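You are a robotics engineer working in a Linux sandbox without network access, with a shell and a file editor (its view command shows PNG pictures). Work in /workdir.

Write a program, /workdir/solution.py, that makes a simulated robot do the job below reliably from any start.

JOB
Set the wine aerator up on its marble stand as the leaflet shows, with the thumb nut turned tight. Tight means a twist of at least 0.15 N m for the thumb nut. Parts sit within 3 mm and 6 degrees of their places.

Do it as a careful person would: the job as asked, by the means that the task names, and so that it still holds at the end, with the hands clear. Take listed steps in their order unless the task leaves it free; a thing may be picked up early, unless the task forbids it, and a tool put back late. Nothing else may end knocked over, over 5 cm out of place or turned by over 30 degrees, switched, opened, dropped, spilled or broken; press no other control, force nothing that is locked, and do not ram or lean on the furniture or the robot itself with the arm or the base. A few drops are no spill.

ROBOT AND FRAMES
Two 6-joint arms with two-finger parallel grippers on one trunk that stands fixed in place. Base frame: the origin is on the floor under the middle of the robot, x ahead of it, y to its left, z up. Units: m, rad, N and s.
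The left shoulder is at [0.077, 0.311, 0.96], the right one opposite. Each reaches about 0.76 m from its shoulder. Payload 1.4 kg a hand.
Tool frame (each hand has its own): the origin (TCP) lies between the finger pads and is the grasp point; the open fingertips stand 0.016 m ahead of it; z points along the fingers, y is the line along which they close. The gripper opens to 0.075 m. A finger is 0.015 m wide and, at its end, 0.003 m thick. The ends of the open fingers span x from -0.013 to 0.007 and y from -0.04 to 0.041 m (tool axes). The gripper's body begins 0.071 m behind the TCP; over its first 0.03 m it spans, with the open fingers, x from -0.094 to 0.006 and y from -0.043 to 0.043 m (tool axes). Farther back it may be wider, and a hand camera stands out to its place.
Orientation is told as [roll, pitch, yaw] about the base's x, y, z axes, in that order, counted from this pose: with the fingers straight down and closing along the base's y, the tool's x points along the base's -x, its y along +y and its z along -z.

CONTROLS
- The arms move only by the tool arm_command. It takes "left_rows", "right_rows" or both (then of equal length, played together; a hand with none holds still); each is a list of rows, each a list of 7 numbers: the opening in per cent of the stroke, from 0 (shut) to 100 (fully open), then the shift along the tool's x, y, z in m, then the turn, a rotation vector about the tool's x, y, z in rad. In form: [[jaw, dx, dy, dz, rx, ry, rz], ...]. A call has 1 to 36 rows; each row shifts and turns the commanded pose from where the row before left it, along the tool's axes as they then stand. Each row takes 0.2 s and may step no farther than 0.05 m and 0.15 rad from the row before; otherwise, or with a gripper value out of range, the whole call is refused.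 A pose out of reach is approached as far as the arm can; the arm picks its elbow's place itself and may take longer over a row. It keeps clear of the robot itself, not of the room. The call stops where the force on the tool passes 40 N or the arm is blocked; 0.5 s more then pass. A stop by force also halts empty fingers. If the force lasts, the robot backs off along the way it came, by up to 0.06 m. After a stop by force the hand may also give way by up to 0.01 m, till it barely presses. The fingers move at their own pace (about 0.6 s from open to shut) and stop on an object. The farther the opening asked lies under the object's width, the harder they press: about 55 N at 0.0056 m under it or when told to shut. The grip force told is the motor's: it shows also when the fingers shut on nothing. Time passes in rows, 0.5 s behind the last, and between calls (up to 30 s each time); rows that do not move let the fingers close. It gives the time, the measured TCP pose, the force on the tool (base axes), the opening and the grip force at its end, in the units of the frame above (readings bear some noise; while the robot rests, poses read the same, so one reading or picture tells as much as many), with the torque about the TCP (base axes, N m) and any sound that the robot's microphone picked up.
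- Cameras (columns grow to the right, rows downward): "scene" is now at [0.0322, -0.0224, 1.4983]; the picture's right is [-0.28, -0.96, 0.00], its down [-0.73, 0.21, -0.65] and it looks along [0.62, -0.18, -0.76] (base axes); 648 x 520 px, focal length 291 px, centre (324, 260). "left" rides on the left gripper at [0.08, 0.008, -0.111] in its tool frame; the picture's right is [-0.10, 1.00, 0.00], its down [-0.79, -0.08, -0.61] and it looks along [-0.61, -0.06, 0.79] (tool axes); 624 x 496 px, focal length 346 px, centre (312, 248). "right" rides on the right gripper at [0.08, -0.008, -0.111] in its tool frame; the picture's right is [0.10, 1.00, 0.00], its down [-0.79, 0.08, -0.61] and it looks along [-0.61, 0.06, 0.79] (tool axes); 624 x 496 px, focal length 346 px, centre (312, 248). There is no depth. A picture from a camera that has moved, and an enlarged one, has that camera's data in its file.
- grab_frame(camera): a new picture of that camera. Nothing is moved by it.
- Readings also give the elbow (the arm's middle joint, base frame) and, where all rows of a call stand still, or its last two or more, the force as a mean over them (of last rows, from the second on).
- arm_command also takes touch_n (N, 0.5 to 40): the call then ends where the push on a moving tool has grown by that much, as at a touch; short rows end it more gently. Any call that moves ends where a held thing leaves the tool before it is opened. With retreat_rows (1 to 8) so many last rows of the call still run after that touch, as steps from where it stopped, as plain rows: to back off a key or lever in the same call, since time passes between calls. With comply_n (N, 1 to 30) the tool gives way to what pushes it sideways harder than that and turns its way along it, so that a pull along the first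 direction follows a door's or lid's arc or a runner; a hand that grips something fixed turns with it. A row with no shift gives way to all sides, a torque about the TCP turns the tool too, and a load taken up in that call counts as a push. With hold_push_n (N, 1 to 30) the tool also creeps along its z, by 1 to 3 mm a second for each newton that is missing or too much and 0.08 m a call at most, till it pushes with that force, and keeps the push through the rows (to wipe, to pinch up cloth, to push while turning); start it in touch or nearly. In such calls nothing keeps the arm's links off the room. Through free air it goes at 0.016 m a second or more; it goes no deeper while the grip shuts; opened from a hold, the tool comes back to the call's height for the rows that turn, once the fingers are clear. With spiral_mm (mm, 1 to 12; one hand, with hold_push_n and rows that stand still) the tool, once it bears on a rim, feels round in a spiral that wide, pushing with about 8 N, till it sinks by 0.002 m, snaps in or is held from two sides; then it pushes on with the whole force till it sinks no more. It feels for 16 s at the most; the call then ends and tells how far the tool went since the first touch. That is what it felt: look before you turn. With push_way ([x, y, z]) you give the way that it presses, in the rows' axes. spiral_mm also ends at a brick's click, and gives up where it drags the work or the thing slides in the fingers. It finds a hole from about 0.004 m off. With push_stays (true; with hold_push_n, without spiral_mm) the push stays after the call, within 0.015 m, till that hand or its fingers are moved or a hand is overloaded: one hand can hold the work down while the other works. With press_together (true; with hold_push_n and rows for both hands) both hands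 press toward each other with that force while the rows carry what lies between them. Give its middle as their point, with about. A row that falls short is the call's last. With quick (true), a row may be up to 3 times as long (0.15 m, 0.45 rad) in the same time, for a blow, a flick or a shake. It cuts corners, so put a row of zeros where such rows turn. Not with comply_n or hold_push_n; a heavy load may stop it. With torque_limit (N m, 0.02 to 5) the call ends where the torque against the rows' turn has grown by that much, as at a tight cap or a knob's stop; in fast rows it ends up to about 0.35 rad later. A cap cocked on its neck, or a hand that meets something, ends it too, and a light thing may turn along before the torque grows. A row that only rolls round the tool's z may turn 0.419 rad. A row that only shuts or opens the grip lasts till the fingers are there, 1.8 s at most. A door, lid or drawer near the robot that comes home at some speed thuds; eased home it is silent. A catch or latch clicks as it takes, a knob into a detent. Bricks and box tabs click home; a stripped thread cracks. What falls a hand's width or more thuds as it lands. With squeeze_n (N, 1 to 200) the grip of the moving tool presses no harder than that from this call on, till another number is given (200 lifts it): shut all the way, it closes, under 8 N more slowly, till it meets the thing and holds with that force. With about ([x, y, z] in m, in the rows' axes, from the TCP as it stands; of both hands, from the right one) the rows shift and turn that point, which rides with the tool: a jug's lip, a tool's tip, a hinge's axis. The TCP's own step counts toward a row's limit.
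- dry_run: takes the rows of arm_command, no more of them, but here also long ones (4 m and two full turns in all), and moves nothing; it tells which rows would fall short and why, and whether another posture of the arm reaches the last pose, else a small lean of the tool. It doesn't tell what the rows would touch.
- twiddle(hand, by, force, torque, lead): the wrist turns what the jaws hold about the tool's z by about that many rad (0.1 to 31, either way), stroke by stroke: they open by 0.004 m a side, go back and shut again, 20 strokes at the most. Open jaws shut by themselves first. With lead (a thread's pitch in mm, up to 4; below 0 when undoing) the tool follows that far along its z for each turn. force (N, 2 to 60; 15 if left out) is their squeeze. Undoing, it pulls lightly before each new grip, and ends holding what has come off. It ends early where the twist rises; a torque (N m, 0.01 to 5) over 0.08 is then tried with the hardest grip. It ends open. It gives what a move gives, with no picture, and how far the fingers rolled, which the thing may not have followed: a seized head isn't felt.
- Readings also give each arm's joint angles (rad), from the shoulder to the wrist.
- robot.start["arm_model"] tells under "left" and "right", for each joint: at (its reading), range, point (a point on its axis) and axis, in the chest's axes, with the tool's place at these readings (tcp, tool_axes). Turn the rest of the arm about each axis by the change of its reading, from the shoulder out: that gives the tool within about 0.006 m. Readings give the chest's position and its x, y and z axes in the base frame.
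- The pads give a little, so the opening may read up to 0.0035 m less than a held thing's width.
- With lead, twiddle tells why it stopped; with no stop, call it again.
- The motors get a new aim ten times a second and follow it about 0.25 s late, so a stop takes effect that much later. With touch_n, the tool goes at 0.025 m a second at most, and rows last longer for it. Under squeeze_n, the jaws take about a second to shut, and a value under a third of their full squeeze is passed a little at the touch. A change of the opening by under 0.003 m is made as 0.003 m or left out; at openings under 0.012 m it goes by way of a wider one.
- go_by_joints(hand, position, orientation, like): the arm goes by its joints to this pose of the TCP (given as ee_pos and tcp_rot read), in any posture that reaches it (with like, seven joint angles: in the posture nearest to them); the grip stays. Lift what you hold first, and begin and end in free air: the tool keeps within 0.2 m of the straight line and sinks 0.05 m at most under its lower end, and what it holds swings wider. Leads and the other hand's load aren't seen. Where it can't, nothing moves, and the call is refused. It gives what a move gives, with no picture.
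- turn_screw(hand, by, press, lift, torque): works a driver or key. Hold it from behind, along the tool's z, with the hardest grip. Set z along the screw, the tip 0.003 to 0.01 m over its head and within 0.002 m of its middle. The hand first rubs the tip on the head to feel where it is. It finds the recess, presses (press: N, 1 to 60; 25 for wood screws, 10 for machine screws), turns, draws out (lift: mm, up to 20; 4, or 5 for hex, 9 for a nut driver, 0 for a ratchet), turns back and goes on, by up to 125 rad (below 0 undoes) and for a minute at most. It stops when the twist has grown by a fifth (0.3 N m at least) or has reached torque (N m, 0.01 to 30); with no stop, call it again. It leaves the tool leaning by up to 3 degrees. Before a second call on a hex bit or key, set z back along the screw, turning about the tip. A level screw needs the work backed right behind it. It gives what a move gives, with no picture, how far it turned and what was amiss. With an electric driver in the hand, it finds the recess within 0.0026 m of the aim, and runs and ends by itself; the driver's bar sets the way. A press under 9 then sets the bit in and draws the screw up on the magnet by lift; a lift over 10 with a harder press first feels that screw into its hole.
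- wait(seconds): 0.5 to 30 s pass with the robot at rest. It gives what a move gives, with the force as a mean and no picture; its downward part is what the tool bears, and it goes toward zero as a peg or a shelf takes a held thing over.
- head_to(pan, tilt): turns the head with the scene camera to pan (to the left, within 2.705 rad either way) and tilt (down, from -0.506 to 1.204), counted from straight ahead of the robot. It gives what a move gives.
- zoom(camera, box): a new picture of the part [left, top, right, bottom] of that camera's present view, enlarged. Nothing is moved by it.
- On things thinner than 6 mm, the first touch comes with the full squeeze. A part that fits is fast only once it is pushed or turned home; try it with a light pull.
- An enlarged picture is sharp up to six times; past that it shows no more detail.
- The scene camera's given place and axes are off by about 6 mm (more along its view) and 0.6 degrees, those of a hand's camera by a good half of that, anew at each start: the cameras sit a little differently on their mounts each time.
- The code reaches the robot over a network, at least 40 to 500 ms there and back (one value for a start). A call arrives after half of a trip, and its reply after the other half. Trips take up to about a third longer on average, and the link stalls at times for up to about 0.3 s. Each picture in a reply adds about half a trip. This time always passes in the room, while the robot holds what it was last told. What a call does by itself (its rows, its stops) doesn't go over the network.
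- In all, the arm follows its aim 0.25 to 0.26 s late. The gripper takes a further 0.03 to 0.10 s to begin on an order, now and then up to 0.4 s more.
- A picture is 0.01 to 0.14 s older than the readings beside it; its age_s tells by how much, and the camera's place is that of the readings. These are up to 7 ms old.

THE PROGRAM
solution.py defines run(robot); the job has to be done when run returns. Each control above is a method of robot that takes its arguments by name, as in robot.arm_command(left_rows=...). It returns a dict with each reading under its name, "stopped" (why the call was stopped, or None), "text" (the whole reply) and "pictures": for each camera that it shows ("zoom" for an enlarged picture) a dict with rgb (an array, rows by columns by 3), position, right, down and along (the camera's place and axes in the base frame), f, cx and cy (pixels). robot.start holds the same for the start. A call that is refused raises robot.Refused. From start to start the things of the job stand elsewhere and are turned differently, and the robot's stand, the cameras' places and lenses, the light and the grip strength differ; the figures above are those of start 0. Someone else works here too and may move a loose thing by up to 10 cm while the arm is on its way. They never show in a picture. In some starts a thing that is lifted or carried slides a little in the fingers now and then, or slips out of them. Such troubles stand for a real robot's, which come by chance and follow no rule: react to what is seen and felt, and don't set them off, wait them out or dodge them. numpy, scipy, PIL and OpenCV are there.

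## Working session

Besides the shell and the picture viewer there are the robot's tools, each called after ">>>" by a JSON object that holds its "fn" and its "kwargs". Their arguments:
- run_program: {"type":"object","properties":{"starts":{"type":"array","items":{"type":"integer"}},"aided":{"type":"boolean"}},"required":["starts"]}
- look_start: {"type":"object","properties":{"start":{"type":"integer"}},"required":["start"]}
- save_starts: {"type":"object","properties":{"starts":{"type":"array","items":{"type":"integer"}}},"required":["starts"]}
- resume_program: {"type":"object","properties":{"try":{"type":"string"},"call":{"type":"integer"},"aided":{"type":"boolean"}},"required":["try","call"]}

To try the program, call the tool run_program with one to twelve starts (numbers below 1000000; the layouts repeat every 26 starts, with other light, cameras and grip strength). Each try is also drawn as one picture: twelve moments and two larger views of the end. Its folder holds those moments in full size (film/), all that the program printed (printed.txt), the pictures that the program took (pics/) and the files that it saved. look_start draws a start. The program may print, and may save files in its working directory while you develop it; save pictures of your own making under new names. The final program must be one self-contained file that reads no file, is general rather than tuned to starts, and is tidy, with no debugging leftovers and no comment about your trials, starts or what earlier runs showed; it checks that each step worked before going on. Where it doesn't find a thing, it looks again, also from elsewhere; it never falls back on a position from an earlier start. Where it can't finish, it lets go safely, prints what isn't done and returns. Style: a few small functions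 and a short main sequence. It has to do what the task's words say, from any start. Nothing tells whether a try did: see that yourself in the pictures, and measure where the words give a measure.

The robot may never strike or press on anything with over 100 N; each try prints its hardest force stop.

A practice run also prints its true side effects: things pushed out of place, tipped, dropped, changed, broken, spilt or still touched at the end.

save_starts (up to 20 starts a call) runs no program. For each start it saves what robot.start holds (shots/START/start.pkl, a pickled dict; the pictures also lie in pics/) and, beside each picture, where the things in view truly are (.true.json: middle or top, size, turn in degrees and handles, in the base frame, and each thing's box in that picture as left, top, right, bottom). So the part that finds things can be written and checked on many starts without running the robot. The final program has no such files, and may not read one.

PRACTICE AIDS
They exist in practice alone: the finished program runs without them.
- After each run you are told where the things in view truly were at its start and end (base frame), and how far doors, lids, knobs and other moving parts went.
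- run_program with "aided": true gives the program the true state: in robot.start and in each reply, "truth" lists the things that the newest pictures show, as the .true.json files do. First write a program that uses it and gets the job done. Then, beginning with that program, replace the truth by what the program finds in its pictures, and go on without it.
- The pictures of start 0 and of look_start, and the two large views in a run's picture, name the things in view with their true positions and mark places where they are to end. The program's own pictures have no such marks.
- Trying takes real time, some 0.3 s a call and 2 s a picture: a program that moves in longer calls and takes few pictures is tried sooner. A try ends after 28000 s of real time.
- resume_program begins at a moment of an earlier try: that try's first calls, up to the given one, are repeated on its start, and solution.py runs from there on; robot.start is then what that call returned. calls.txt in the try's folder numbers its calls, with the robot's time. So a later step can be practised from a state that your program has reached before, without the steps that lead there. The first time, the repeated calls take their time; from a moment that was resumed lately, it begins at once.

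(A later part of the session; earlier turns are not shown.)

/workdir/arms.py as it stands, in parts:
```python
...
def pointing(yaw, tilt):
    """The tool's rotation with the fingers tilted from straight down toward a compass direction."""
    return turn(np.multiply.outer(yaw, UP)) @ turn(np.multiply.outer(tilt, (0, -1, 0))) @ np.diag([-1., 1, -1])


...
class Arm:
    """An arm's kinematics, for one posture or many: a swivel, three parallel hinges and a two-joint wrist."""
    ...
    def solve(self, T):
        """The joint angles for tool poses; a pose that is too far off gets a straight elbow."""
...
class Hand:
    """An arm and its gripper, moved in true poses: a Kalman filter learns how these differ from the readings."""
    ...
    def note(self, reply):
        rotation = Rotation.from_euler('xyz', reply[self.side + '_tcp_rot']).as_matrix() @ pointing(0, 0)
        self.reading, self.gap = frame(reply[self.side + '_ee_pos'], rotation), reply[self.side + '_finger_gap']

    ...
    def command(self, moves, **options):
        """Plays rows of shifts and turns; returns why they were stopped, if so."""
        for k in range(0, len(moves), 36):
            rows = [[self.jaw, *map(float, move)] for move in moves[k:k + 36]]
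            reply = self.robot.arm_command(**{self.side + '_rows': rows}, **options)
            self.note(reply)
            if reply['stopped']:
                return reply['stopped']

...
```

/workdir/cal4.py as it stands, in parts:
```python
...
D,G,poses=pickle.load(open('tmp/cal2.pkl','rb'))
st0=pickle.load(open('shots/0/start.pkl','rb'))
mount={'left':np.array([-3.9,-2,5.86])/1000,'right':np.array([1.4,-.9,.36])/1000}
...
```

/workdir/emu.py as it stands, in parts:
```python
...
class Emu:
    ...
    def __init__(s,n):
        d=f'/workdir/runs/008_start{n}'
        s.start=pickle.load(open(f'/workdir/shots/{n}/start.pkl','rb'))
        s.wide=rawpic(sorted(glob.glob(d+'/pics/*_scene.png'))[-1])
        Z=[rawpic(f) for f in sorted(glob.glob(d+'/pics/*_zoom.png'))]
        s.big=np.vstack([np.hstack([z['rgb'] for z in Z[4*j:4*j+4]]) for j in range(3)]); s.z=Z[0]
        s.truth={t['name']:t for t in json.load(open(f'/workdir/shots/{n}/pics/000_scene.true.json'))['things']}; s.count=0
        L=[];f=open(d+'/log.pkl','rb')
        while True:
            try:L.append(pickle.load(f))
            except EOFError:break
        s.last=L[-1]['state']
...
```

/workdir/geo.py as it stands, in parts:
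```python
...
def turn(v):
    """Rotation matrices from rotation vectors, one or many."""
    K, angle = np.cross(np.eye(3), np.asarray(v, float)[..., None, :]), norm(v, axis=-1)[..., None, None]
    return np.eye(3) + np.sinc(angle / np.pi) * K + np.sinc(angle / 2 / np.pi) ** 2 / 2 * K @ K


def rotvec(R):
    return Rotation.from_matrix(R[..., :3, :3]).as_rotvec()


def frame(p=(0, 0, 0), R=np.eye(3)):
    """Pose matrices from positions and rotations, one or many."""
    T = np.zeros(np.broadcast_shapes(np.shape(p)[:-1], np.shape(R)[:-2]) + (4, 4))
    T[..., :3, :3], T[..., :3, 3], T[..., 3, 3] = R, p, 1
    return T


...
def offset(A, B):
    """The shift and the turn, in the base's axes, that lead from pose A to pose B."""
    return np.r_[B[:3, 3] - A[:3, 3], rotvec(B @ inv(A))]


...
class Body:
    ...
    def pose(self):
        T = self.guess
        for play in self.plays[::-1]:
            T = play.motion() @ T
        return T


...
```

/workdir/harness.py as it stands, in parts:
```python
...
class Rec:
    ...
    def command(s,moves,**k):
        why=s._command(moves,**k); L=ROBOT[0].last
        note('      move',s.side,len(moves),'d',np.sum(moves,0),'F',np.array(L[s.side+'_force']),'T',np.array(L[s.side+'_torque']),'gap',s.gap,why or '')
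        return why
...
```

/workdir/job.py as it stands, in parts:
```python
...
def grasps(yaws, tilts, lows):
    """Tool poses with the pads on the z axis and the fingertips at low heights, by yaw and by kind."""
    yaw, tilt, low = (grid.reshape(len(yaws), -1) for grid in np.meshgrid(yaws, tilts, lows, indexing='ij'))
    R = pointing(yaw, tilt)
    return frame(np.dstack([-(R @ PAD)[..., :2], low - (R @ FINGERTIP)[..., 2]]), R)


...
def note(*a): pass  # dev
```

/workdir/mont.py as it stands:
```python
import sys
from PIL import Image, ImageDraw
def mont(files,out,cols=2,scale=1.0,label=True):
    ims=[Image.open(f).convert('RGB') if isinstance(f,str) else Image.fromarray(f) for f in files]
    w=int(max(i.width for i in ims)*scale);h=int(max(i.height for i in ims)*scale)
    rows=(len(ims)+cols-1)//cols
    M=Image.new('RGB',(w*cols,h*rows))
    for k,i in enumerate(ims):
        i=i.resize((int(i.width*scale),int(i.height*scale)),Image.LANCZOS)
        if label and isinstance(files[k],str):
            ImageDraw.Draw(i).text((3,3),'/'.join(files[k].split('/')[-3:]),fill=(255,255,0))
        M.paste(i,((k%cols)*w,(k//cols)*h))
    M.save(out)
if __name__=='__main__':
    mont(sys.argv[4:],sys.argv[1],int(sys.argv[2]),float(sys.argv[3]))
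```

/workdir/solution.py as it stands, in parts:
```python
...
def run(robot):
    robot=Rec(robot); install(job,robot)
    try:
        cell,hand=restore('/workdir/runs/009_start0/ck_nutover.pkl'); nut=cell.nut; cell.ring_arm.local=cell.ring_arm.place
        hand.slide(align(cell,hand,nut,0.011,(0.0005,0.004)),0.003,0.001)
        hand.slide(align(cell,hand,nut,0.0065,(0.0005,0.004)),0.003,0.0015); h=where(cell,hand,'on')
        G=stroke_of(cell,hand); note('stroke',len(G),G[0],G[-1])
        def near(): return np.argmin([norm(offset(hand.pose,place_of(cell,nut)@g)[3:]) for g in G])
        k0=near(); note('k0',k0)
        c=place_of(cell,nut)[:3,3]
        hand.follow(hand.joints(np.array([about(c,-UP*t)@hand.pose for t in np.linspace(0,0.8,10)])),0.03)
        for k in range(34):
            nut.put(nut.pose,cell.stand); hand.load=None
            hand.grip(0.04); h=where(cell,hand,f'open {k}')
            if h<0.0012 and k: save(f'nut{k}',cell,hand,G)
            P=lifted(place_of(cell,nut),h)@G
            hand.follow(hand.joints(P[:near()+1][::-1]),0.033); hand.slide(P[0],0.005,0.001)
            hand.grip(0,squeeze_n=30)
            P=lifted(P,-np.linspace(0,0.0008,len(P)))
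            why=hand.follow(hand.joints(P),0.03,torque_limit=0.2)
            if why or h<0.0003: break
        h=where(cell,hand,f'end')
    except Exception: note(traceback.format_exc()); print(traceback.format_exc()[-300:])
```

```bash
cd /workdir; grep "NUT\|CHECK" runs/012_start0/trace.txt | sed 's/  */ /g' | cut -c1-150; grep " move " runs/012_start0/trace.txt | tail -16 | sed 's/  */ /g' | cut -c1-150
```

```text
[125 178s] NUT on [0.2 0. 7.2]mm [-0.2 -0.3 0. ]deg [0.508, 0.045, 0.995] 178 0 stand [0.508, -0.005, 0.88] -90 0 []
[128 183s] NUT open 0 [0.4 0.2 6.1]mm [ 0.1 -0.2 -0. ]deg [0.508, 0.045, 0.995] 133 0 stand [0.508, -0.005, 0.88] -90 0 [<job.Part object at 0x7fe06d9
[134 198s] NUT open 1 [0.4 0.2 6.1]mm [ 0.1 -0.2 -0. ]deg [0.508, 0.05, 0.995] 13 0 stand [0.513, 0.0, 0.88] -85 0 [<arms.Thing object at 0x7fe06dab1e
[140 212s] NUT open 2 [0.4 0.2 6.1]mm [ 0.1 -0.2 -0. ]deg [0.509, 0.05, 0.994] -106 0 stand [0.513, 0.0, 0.88] -85 0 [<arms.Thing object at 0x7fe06dab
[148 228s] NUT open 3 [0.4 0.2 6.1]mm [ 0.1 -0.2 -0. ]deg [0.509, 0.05, 0.994] 136 0 stand [0.513, 0.0, 0.88] -85 0 [<arms.Thing object at 0x7fe06dab1
[156 245s] NUT open 4 [0.4 0.2 6.1]mm [ 0.1 -0.2 -0. ]deg [0.51, 0.05, 0.994] 17 0 stand [0.514, 0.0, 0.88] -85 0 [<arms.Thing object at 0x7fe06dab1e5
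[164 261s] NUT open 5 [0.4 0.2 6.1]mm [ 0.1 -0.2 -0. ]deg [0.51, 0.05, 0.993] -102 0 stand [0.514, 0.0, 0.88] -85 0 [<arms.Thing object at 0x7fe06dab1
[171 277s] NUT open 6 [0.4 0.2 6.1]mm [ 0.1 -0.2 -0. ]deg [0.51, 0.049, 0.993] 142 0 stand [0.514, 0.0, 0.88] -85 0 [<arms.Thing object at 0x7fe06dab1
[179 294s] NUT open 7 [0.4 0.2 6.1]mm [ 0.1 -0.2 -0. ]deg [0.511, 0.049, 0.992] 23 0 stand [0.515, -0.001, 0.88] -85 0 [<arms.Thing object at 0x7fe06d
[185 308s] NUT open 8 [0.4 0.2 6.1]mm [ 0.1 -0.2 -0. ]deg [0.511, 0.049, 0.992] -97 0 stand [0.515, -0.001, 0.88] -85 0 [<arms.Thing object at 0x7fe06
[191 325s] NUT open 9 [0.4 0.2 6.1]mm [ 0.1 -0.2 -0. ]deg [0.511, 0.049, 0.992] 146 0 stand [0.515, -0.001, 0.88] -85 0 [<arms.Thing object at 0x7fe06
[198 341s] NUT open 10 [0.4 0.2 6.1]mm [ 0.1 -0.2 -0. ]deg [0.511, 0.049, 0.991] 28 0 stand [0.515, -0.001, 0.88] -85 0 [<job.Part object at 0x7fe06d9
[205 357s] NUT open 11 [0.4 0.2 6.1]mm [ 0.1 -0.2 -0. ]deg [0.511, 0.049, 0.991] -91 0 stand [0.515, -0.001, 0.88] -86 0 [<job.Part object at 0x7fe06d
[211 371s] NUT open 12 [0.4 0.2 6.1]mm [ 0.1 -0.2 -0. ]deg [0.511, 0.049, 0.99] 151 0 stand [0.515, -0.001, 0.88] -86 0 [<job.Part object at 0x7fe06d9
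[217 386s] NUT open 13 [0.4 0.2 6.1]mm [ 0.1 -0.2 -0. ]deg [0.511, 0.049, 0.99] 33 0 stand [0.515, -0.001, 0.88] -86 0 [<job.Part object at 0x7fe06d9f
[225 403s] NUT open 14 [0.4 0.2 6.1]mm [ 0.1 -0.2 -0. ]deg [0.512, 0.049, 0.99] -83 0 stand [0.515, -0.001, 0.88] -86 0 [<job.Part object at 0x7fe06d9
[233 419s] NUT open 15 [0.4 0.2 6.1]mm [ 0.1 -0.2 -0. ]deg [0.512, 0.048, 0.989] 158 0 stand [0.515, -0.001, 0.88] -86 0 [<job.Part object at 0x7fe06d
[239 434s] NUT open 16 [0.4 0.2 6.1]mm [ 0.1 -0.2 -0. ]deg [0.511, 0.049, 0.989] 38 0 stand [0.515, -0.001, 0.88] -86 0 [<job.Part object at 0x7fe06d9
[245 449s] NUT open 17 [0.4 0.2 6.1]mm [ 0.1 -0.2 -0. ]deg [0.511, 0.048, 0.988] -80 0 stand [0.515, -0.001, 0.88] -86 0 [<job.Part object at 0x7fe06d
[252 465s] NUT end [0.4 0.2 6.1]mm [ 0.1 -0.2 -0. ]deg [0.512, 0.048, 0.988] 175 0 stand [0.515, -0.002, 0.88] -86 0 [<job.Part object at 0x7fe06d9fe2
[234 424s] move left 16 d [ 1.7 -17.7 1.6]mm [-95.7 3.3 -71.5]deg F [-5.4 7.5 -3.6] T [-0.08 0.01 -0.07] gap 0.0398 
[235 425s] move left 2 d [0.4 2.9 1.3]mm [-1. -0.4 -0.2]deg F [-5.8 9.6 -3.1] T [-0.04 0. -0.03] gap 0.0398 
[236 427s] move left 1 d [0. 0. 0.]mm [0. 0. 0.]deg F [ 5.8 -7. 2.8] T [-0.01 0.09 0.02] gap 0.0269 
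[237 433s] move left 18 d [-3.1 16.5 1. ]mm [96.8 -3.3 71.5]deg F [-0.4 0.4 -0.4] T [ 0.18 -0.13 0.14] gap 0.0269 
[238 434s] move left 1 d [0. 0. 0.]mm [0. 0. 0.]deg F [ 7. -1.1 2.1] T [ 0.08 -0.01 0.05] gap 0.0401 
[240 439s] move left 16 d [ -1.3 -16.3 0.6]mm [-95.9 3. -71.2]deg F [-6.1 8.3 -3.7] T [-0.08 0.03 -0.04] gap 0.0401 
[241 440s] move left 2 d [2.3 3. 2.1]mm [-1.2 -0.2 -0.1]deg F [-2.4 3.1 -1.1] T [-0.02 0.04 -0.05] gap 0.0401 
[242 442s] move left 1 d [0. 0. 0.]mm [0. 0. 0.]deg F [-4.6 6.3 -0.5] T [ 0. -0.14 0.01] gap 0.0269 
[243 448s] move left 18 d [-2.4 16.5 1.9]mm [96.8 -3.6 71.6]deg F [-10.4 1.9 -1.5] T [ 0.12 -0.19 0.11] gap 0.0269 
[244 449s] move left 1 d [0. 0. 0.]mm [0. 0. 0.]deg F [2.1 0.4 1. ] T [ 0.11 -0.01 0.03] gap 0.0398 
[246 454s] move left 16 d [ -0.4 -17.5 0.8]mm [-95.8 3.1 -71.5]deg F [-5.6 8.5 -3.3] T [-0.03 0.02 -0.07] gap 0.0398 
[247 456s] move left 1 d [-0.7 2.4 1.7]mm [-1.1 -0.3 -0.1]deg F [-7.2 9.4 -3.3] T [-0.1 0.03 -0.02] gap 0.0398 
[248 457s] move left 1 d [-0.7 1. 0.4]mm [ 0.1 -0.3 0.2]deg F [ 6.1 -8.2 2.7] T [-0.02 0.04 -0.03] gap 0.0398 
[249 458s] move left 1 d [-2.3 -1.2 -1.4]mm [ 0.2 -0. -0.1]deg F [-4.7 5.8 -3.7] T [-0.1 -0.01 -0.01] gap 0.0398 
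[250 459s] move left 1 d [0. 0. 0.]mm [0. 0. 0.]deg F [ 2.4 -2.1 0.5] T [-0.03 0.04 0.02] gap 0.0269 
[251 465s] move left 18 d [-0.6 16.1 3. ]mm [96.5 -3.2 71.4]deg F [ 9. -1.3 4.8] T [ 0.06 0.09 -0.04] gap 0.0266 stopped in row 18 (left hand): the to
```

```bash
cd /workdir; O=runs/012_start0/ov; python3 mont.py tmp/m.png 4 0.64 $O/0125.jpg $O/0128.jpg $O/0134.jpg $O/0252.jpg; grep " fit " runs/012_start0/trace.txt | head -6 | sed 's/  */ /g';  grep " move " runs/012_start0/trace.txt | head -14 | sed 's/  */ /g' | cut -c1-150
```

```text
[119 171s] fit left 1 stand0.84 arm0.57 nut0.92 sway [ 0.1 -0. 0. ]mm [-0. -0. 0.]deg
[123 176s] fit left 1 stand0.70 arm0.40 nut0.92 sway [ 0.2 0.6 -0.3]mm [0. 0.1 0.1]deg
[125 178s] fit left 1 stand0.71 arm0.45 nut0.79 sway [-0. -0.2 0.3]mm [-0. -0. 0.]deg
[128 183s] fit left 1 stand0.76 arm0.28 nut0.23 sway [ 0.7 -1.5 0.4]mm [-0.1 -0.1 -0. ]deg
[134 198s] fit left 1 stand0.31 arm0.08 nut0.62 sway [ 0.5 -1.4 -0.2]mm [-0. -0.2 -0.2]deg
[140 212s] fit left 1 stand0.28 arm0.12 nut0.89 sway [ 0.7 -1.6 -0.2]mm [-0.1 -0.1 -0.1]deg
[120 174s] move left 1 d [ 2. -0.4 2.1]mm [-0.2 -0.1 0.1]deg F [ 2.2 -1.7 1.9] T [ 0.04 0.09 -0.03] gap 0.0266 
[121 175s] move left 1 d [1.2 0.9 1. ]mm [-0.1 -0.2 -0.1]deg F [ 7.5 -4. 4.1] T [ 0. 0.08 -0.01] gap 0.0266 
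[122 176s] move left 1 d [-0.8 0.5 -2.1]mm [-0.2 0. -0. ]deg F [-2.6 1.9 -4.7] T [-0.11 -0.05 -0.03] gap 0.0266 
[124 178s] move left 2 d [ 3.7 -0.4 3.4]mm [-0.1 0.5 0.1]deg F [ 8. -4. 1.5] T [ 0.13 -0.02 0.1 ] gap 0.0269 
[126 182s] move left 7 d [-0.3 6.1 1.4]mm [29.4 -1. 35.2]deg F [-8.2 1.6 -6.9] T [-0.05 -0.09 0.11] gap 0.0266 
[127 183s] move left 1 d [0. 0. 0.]mm [0. 0. 0.]deg F [-6.6 1.8 -2.6] T [ 0. -0.03 0.08] gap 0.0396 
[129 188s] move left 14 d [ 10.6 -15.1 4.2]mm [-73. -10.6 -54.7]deg F [-6.1 8.7 -2.9] T [-0.07 0.1 -0.08] gap 0.0396 
[130 189s] move left 1 d [-1. 0.3 -0.5]mm [-0.8 -0.3 -0.5]deg F [-5.6 8.4 -4.1] T [-0.08 0.06 -0.09] gap 0.0396 
[131 190s] move left 1 d [0. 0. 0.]mm [0. 0. 0.]deg F [-4.5 7.6 0. ] T [-0.18 -0.21 -0.02] gap 0.0269 
[132 196s] move left 18 d [-3.9 17.7 1.6]mm [96.4 -3.6 71.9]deg F [-11.9 0.3 -2.4] T [-0.01 -0.19 0.09] gap 0.0269 
[133 198s] move left 1 d [0. 0. 0.]mm [0. 0. 0.]deg F [-1.7 -1.5 -0.5] T [ 0.09 -0.02 0.07] gap 0.0401 
[135 203s] move left 16 d [ 0.8 -17.6 2.7]mm [-95.8 3. -71.6]deg F [-6. 7.9 -2.5] T [-0.11 0.03 -0.06] gap 0.0401 
[136 204s] move left 1 d [-0.8 2. 1.2]mm [-0.8 -0.6 -0.2]deg F [-1. 3.3 -1.4] T [-0.01 0.02 -0.05] gap 0.0401 
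[137 205s] move left 1 d [0. 0. 0.]mm [0. 0. 0.]deg F [ 4.4 -6. 2.6] T [ 0.06 -0.01 0.01] gap 0.0269 
```

View /workdir/tmp/m.png

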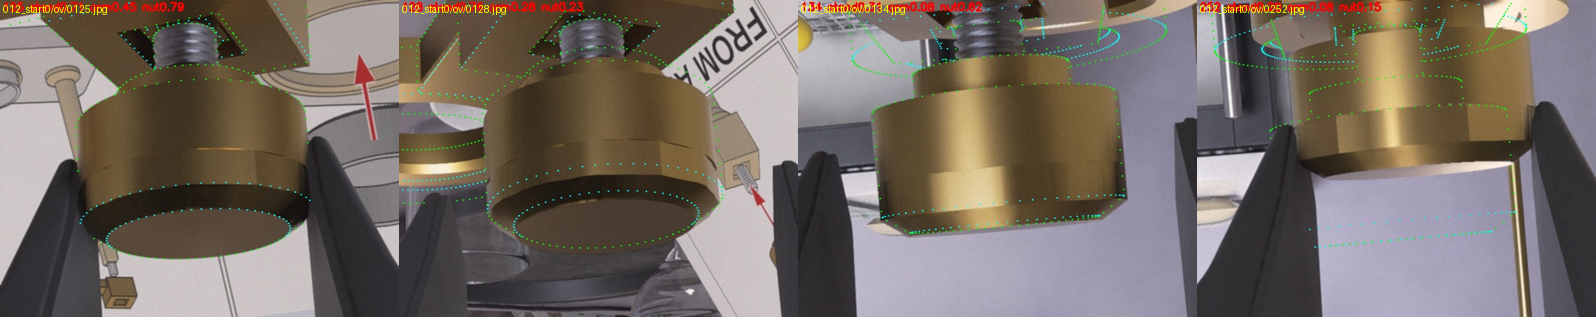

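```bash
cd /workdir; cat > t4.py <<'E'
import sys,pickle,glob
from arms import *
import matplotlib; matplotlib.use('Agg'); import matplotlib.pyplot as plt
def load(d):
    L=[];f=open(d+'/log.pkl','rb')
    while True:
        try:L.append(pickle.load(f))
        except EOFError:return L
L=load('runs/009_start0')+load('runs/012_start0')[1:]
st=pickle.load(open('shots/0/start.pkl','rb'))
rd=lambda e,s: frame(e[s+'_ee_pos'],Rotation.from_euler('xyz',e[s+'_tcp_rot']).as_matrix()@pointing(0,0))
fig,ax=plt.subplots(4,6,figsize=(18,10))
for r,s in enumerate(('left','right')):
    A=Arm(st,s);C=rd(st,s);X=[];Y=[];Q=[]
    for e in L:
        if e['call']=='arm_command' and s+'_rows' in e['args'] and not e['stopped']:
            qs=[A.solve(C)]
            for row in e['args'][s+'_rows']: C=C@frame(row[1:4],turn(row[4:]));qs.append(A.solve(C))
            qs=np.array(qs);X.append(qs[-1]-qs[max(0,len(qs)-4)]);Y.append(qs[-1]-A.solve(rd(e,s)));Q.append(qs[-1])
    X,Y=np.array(X)*1000,np.array(Y)*1000
    for j in range(6):
        ax[2*r,j].scatter(np.arcsinh(X[:,j]/3),Y[:,j],c=np.arange(len(X)),s=12);ax[2*r,j].grid();ax[2*r,j].set_title(f'{s} j{j} lag mrad vs asinh(move/3)')
        ax[2*r+1,j].plot(Y[:,j],'.-');ax[2*r+1,j].grid()
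plt.tight_layout();plt.savefig('tmp/m.png',dpi=85)
E
python3 t4.py 2>&1 | tail -3
```

```text
    import matplotlib; matplotlib.use('Agg'); import matplotlib.pyplot as plt
    ^^^^^^^^^^^^^^^^^
ModuleNotFoundError: No module named 'matplotlib'
```

```bash
cd /workdir; cat > plot.py <<'E'
import cv2,numpy as np
def panel(x,y,title,w=280,h=220,line=False):
    im=np.full((h,w,3),255,np.uint8);x=np.array(x,float);y=np.array(y,float)
    x0,x1,y0,y1=min(x.min(),0),max(x.max(),1e-9),min(y.min(),0),max(y.max(),1e-9)
    P=lambda a,b:(int(25+(a-x0)/(x1-x0)*(w-35)),int(h-12-(b-y0)/(y1-y0)*(h-32)))
    cv2.line(im,P(x0,0),P(x1,0),(180,)*3);cv2.line(im,P(0,y0),P(0,y1),(180,)*3)
    for k,(a,b) in enumerate(zip(x,y)):
        c=(int(255*k/len(x)),0,int(255-255*k/len(x)));cv2.circle(im,P(a,b),2,c,-1)
        if line and k:cv2.line(im,P(x[k-1],y[k-1]),P(a,b),c)
    cv2.putText(im,f'{title} y[{y0:.3g},{y1:.3g}]',(2,12),0,.42,(0,0,0));return im
def grid(rows,f): cv2.imwrite(f,np.vstack([np.hstack(r) for r in rows])[:,:,::-1])
E
python3 - <<'E'
s=open('/workdir/t4.py').read()
s=s.replace("import matplotlib; matplotlib.use('Agg'); import matplotlib.pyplot as plt","from plot import *")
s=s.replace("fig,ax=plt.subplots(4,6,figsize=(18,10))","rows=[]")
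s=s[:s.index("    for j in range(6):")]+'''    rows.append([panel(np.arcsinh(X[:,j]/3),Y[:,j],f'{s} j{j} lag/move') for j in range(6)])
    rows.append([panel(np.arange(len(Y)),Y[:,j],f'{s} j{j} lag/time',line=True) for j in range(6)])
grid(rows,'tmp/m.png')
'''
open('/workdir/t4.py','w').write(s)
E
python3 t4.py
```

```text
(no output)
```

View /workdir/tmp/m.png

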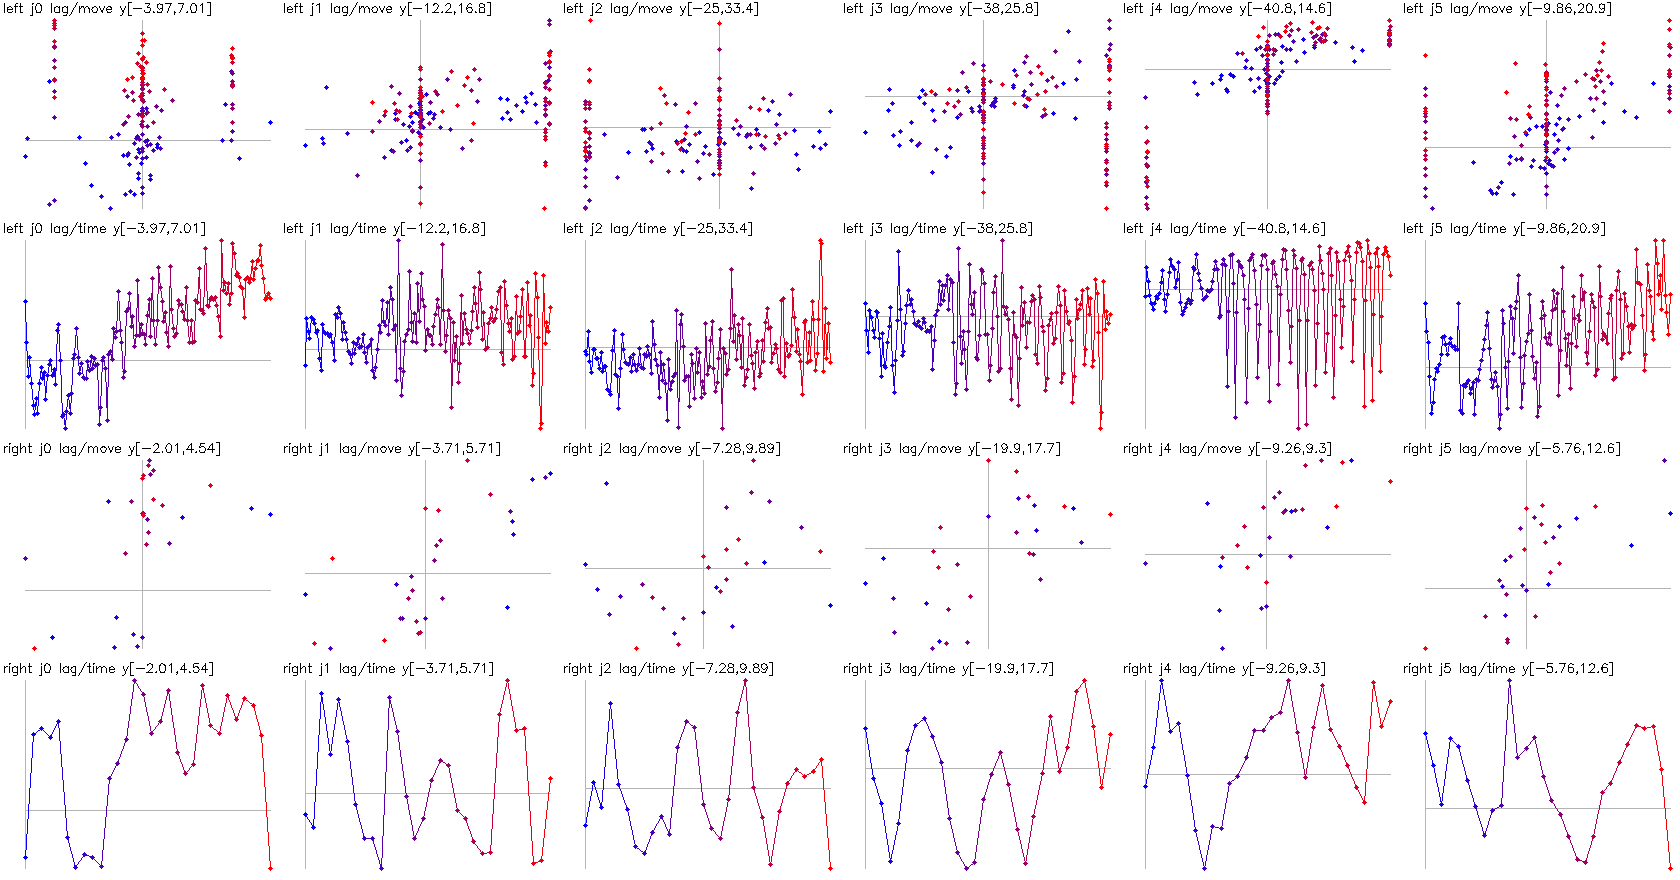

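```bash
cd /workdir; cat > solution.py <<'E'
import sys; sys.path.insert(0,'/workdir')
import job, harness, traceback
from job import *
from harness import Rec, install, save, restore, truth_error
def run(robot):
    robot=Rec(robot)
    h=Hand(robot,'left');A=h.arm
    out=open('trace.txt','w')
    G=frame((0.44,0.12,1.06))@grasps(np.radians(-26+np.arange(55,-56,-5)),np.radians([50]),[0.005])[:,0]
    Q=A.solve(G)
    rpy=Rotation.from_matrix(G[11][:3,:3]@pointing(0,0)).as_euler('xyz')
    h.note(robot.go_by_joints(hand='left',position=G[11][:3,3].tolist(),orientation=rpy.tolist()))
    C=[G[11]]
    def rep(tag):
        print(tag,'lag',((A.solve(C[0])-h.q)*1000).round(1),'pos',(offset(C[0],h.reading)[:3]*1000).round(1),file=out)
    def go(qs,tag):
        T=np.r_[[C[0]],A.pose(np.array(qs))];M=inv(T[:-1])@T[1:]
        h.command(np.c_[M[:,:3,3],rotvec(M)]);C[0]=T[-1];rep(tag)
    def wait(t): h.note(robot.wait(seconds=t));rep(f'  wait{t}')
    rep('sync');wait(1);wait(3)
    for k in range(2):
        go(Q[10::-1] if k==0 else Q[::-1],'back fast');wait(.5);wait(1);wait(3)
        go(Q,'fwd fast');wait(.5);wait(1);wait(3)
    go(Q[::-1],'back fast');wait(2)
    for k in range(2,23,2): go(Q[k-1:k+1],f'fwd {k}')
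    for k in range(20,9,-2): go(Q[k:k+2][::-1],f'back {k}')
    wait(3)
    q=Q[10].copy()
    for d in [1]*6+[-1]*10+[1]*4:
        q=q+d*np.array([1,2,2,3,3,3])*.001;go([q],f'step {d}')
    wait(2)
    for amp in(1,1):
        q=q+np.array([5,-10,10,-20,20,20])*.001*amp
        go([q+np.array([3,6,9,18,12,12])*.001*(-1)**k*(1-k/8) for k in range(9)],'dither');wait(1)
    out.close()
E
```

```text
(no output)
```

>>> {"fn": "run_program", "kwargs": {"starts": [0], "aided": true}}

```text
start 0: the program ran to its end; ended at 122 s after 64 calls; force stops 0; side effects: none; picture: runs/013_start0/film.png
truly, at the start (base frame, m): marble aerator stand middle [0.508, -0.005, 0.88], turned -90.0 degrees; drip cup middle [0.413, 0.125, 0.778], turned -90.0 degrees; ring arm middle [0.518, 0.17, 0.779], turned -90.0 degrees; wine aerator middle [0.417, -0.202, 0.819], turned 158.0 degrees; sediment sieve middle [0.519, -0.187, 0.781], turned 6.0 degrees; thumb nut middle [0.372, -0.006, 0.778], turned 147.0 degrees
truly, at the end (base frame, m): marble aerator stand middle [0.508, -0.005, 0.88], turned -90.0 degrees; drip cup middle [0.413, 0.125, 0.778], turned -90.0 degrees; ring arm middle [0.518, 0.17, 0.779], turned -90.0 degrees; wine aerator middle [0.417, -0.202, 0.819], turned 158.0 degrees; sediment sieve middle [0.519, -0.187, 0.781], turned 6.0 degrees; thumb nut middle [0.372, -0.006, 0.778], turned 147.0 degrees; black work board middle [0.468, 0.0, 0.796], turned -90.0 degrees; aerator leaflet middle [0.678, -0.01, 0.893], turned -90.0 degrees; screw cap middle [0.803, -0.027, 1.127], turned 90.0 degrees; screw cap middle [0.812, -0.027, 0.975], turned 90.0 degrees; record brush middle [0.69, 0.3, 0.771], turned -98.0 degrees
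```

```bash
cd /workdir; cat $(ls -d runs/*_start0 | tail -1)/trace.txt | sed 's/  */ /g'
```

```text
sync lag [ 1.2 -0.5 -2.6 -0.4 -4.6 5.5] pos [ 0.3 1.5 -1.3]
 wait1 lag [-0.7 -0.5 -1.4 -1.7 -3.3 4.9] pos [-0.2 0.6 -1. ]
 wait3 lag [-0.8 -0.2 -1.7 -1.7 -3.4 4.8] pos [-0.3 0.6 -1. ]
back fast lag [ 1.1 3.2 -3.4 4.5 6.3 3.9] pos [-0.2 -0.4 -0. ]
 wait0.5 lag [ 1.6 3.3 -1.9 3.3 6.5 4.4] pos [-0.2 -0.2 0.4]
 wait1 lag [ 1.6 3.1 -1.3 2.9 6.5 4.4] pos [-0.2 -0.2 0.5]
 wait3 lag [ 1.5 2.5 -0.5 2.6 6.5 4.4] pos [-0.1 -0.3 0.5]
fwd fast lag [ -2.4 8.9 -9.5 9.2 -10.1 -5.5] pos [-0.4 0.5 0.3]
 wait0.5 lag [ -2.1 8.3 -8.3 8.2 -10. -5. ] pos [-0.3 0.6 0.4]
 wait1 lag [ -2. 7.8 -7.7 8. -10. -5. ] pos [-0.2 0.6 0.4]
 wait3 lag [-1.3 8.2 -8.7 9.4 -7.9 -5. ] pos [-0.1 0.6 0.5]
back fast lag [-0.1 6.2 -7.5 6.4 4.4 8.2] pos [-0.8 -0.1 0.2]
 wait0.5 lag [-0.3 5.9 -7. 6.1 4.3 7.9] pos [-0.8 -0.2 0.2]
 wait1 lag [-0.5 5.4 -5.9 5.3 4.2 7.6] pos [-0.8 -0.3 0.3]
 wait3 lag [-0.7 5.1 -5.5 5. 4.1 7.4] pos [-0.8 -0.4 0.3]
fwd fast lag [ 1.6 14.2 -20.4 15.6 0. -5.5] pos [-1.1 0.8 0.3]
 wait0.5 lag [ 1.4 15.4 -22.7 18.6 -0.8 -8.3] pos [-1. 0.8 0.2]
 wait1 lag [ 1.5 14.8 -21.5 18. -0.8 -8.2] pos [-0.9 0.8 0.3]
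 wait3 lag [ 1.7 12.8 -18.6 14.9 0.1 -5.3] pos [-0.8 0.8 0.3]
back fast lag [ -3.2 11.3 -15.5 9.4 2. 5.6] pos [-2. -0.4 0.1]
 wait2 lag [ -2.5 11.5 -15.7 10.2 2.4 6.6] pos [-1.8 -0.2 0.1]
fwd 2 lag [-3.1 1.4 -1.8 -8. -8.5 -5. ] pos [-1.6 1.1 -0.2]
fwd 4 lag [ -4.5 9.8 -14.5 1.9 -9.9 -3.7] pos [-2.6 1.3 -0.7]
fwd 6 lag [-4.4 5.1 -6.3 -6.8 -8.1 -7.7] pos [-2.7 0.8 -1. ]
fwd 8 lag [-5.1 6.8 -9.4 -3.2 -8. -1.5] pos [-2.8 0.7 -1.3]
fwd 10 lag [ -3.8 7.9 -10.5 -3.8 -10. -11.1] pos [-3. 1.1 -1.6]
fwd 12 lag [ 0.1 8.7 -8.6 1.6 -3.7 -5.9] pos [-1.7 1.2 0.2]
fwd 14 lag [ 3.2 9.7 -9.6 4.7 4.1 -4.7] pos [-1.5 1. 0.8]
fwd 16 lag [-0.8 8.5 -5.8 1.2 -2.2 -2.9] pos [-1.6 0.4 1.2]
fwd 18 lag [-1.5 9. -9.4 4.1 -7.7 -7.3] pos [-1.5 0.7 0.2]
fwd 20 lag [ -1.7 13.3 -16.2 12. -4.9 -7.1] pos [-1.6 0.2 0.5]
fwd 22 lag [ 0.9 11.3 -18.5 11.6 -1.4 -1.8] pos [-1.2 0.8 -0.6]
back 20 lag [ 0.8 1.6 -1.1 -10.3 6.3 8.7] pos [-2.4 0.1 -0.2]
back 18 lag [ 5.5 7.8 -12. -3.4 10.1 4.1] pos [-3. 1.6 -1.1]
back 16 lag [ 1.4 6.5 -7.5 -6.1 5.8 7.1] pos [-2.9 0.8 -0.9]
back 14 lag [ 2.2 8.7 -9.5 -3.4 1.4 4.8] pos [-2.5 1.8 -0.8]
back 12 lag [ 1.1 8. -11.3 -1.8 4.2 10.3] pos [-2.6 1.4 -1.6]
back 10 lag [ -0.3 10.2 -12.1 -1.6 2.6 7.6] pos [-3. 1.3 -1.1]
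 wait3 lag [ -0.7 10.3 -12.2 -1.6 2.3 7.3] pos [-3.1 1.2 -1.1]
step 1 lag [ -1.7 13.9 -15.8 4.3 2.3 7.6] pos [-3.1 0.7 -0.3]
step 1 lag [-0.7 9.9 -6. -2.8 4.3 8.8] pos [-2.6 0.6 1. ]
step 1 lag [-0.1 8.5 -7.3 1.7 5. 9.2] pos [-1.8 0.4 0.7]
step 1 lag [-0.3 10.3 -8.8 3.5 7.9 9.7] pos [-2.1 -0.1 1. ]
step 1 lag [ -0.2 11.4 -11. 4.9 3.2 4.9] pos [-2. 0.5 0.8]
step 1 lag [-1.9 12.7 -9.5 4.7 1.5 3.1] pos [-2.1 0.1 1.9]
step -1 lag [ 0.2 8.9 -7.4 -0.4 0.9 2.2] pos [-2. 1. 0.5]
step -1 lag [-0.9 5.4 -2.5 -4. -4.1 -1.8] pos [-1.5 1. 0.6]
step -1 lag [-3.2 5.7 -5.5 -8.2 -6.3 -2.3] pos [-2.9 1.1 -1.1]
step -1 lag [ -2.9 9.5 -13.6 1.4 -7.7 -2.1] pos [-2.6 1.3 -1.5]
step -1 lag [ 0.8 6.2 -8.7 -3.3 1.3 -3.7] pos [-2.3 1.1 -1.6]
step -1 lag [ -0.9 6. -11.7 -3.2 -2.7 -3.6] pos [-2.7 1.3 -2.8]
step -1 lag [ -0.4 9.4 -14.5 0.3 -5. -2.8] pos [-2.6 1.9 -2.1]
step -1 lag [ -0.8 9.8 -11.5 0.1 -5.1 -2.1] pos [-2.3 1.6 -0.7]
step -1 lag [-2.2 7.3 -7.4 -3.3 -5.2 -3.7] pos [-2.4 1. -0.6]
step -1 lag [-1. 8.8 -9.6 -2.5 -6.1 -4.2] pos [-2.4 1.7 -0.8]
step 1 lag [-0.8 9.8 -8.4 -1.5 -2.7 -1.3] pos [-2.4 1.3 0.2]
step 1 lag [-0. 8.3 -3.2 -3.3 1.2 1.8] pos [-1.9 0.8 1.5]
step 1 lag [ 1. 12.3 -12.7 0.1 2.7 4.2] pos [-2.9 1.6 -0.3]
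step 1 lag [-0.3 8. -7.1 0.5 1.9 3.4] pos [-1.8 0.6 0.4]
 wait2 lag [ 0.8 9.3 -8.8 3.1 4.7 4.3] pos [-1.7 0.6 0.6]
dither lag [-1.5 9.9 -5.7 -1.2 -1.8 -0.1] pos [-2.1 0.7 1.4]
 wait1 lag [-1.5 9.9 -6.2 -0.8 -1.8 -0.1] pos [-2.1 0.7 1.3]
dither lag [ 0.5 9.2 -8.2 -3. 3. 0.8] pos [-2.6 1.1 -0.3]
 wait1 lag [ 0.4 9.6 -9. -2.6 2.9 0.7] pos [-2.7 1.1 -0.4]
```

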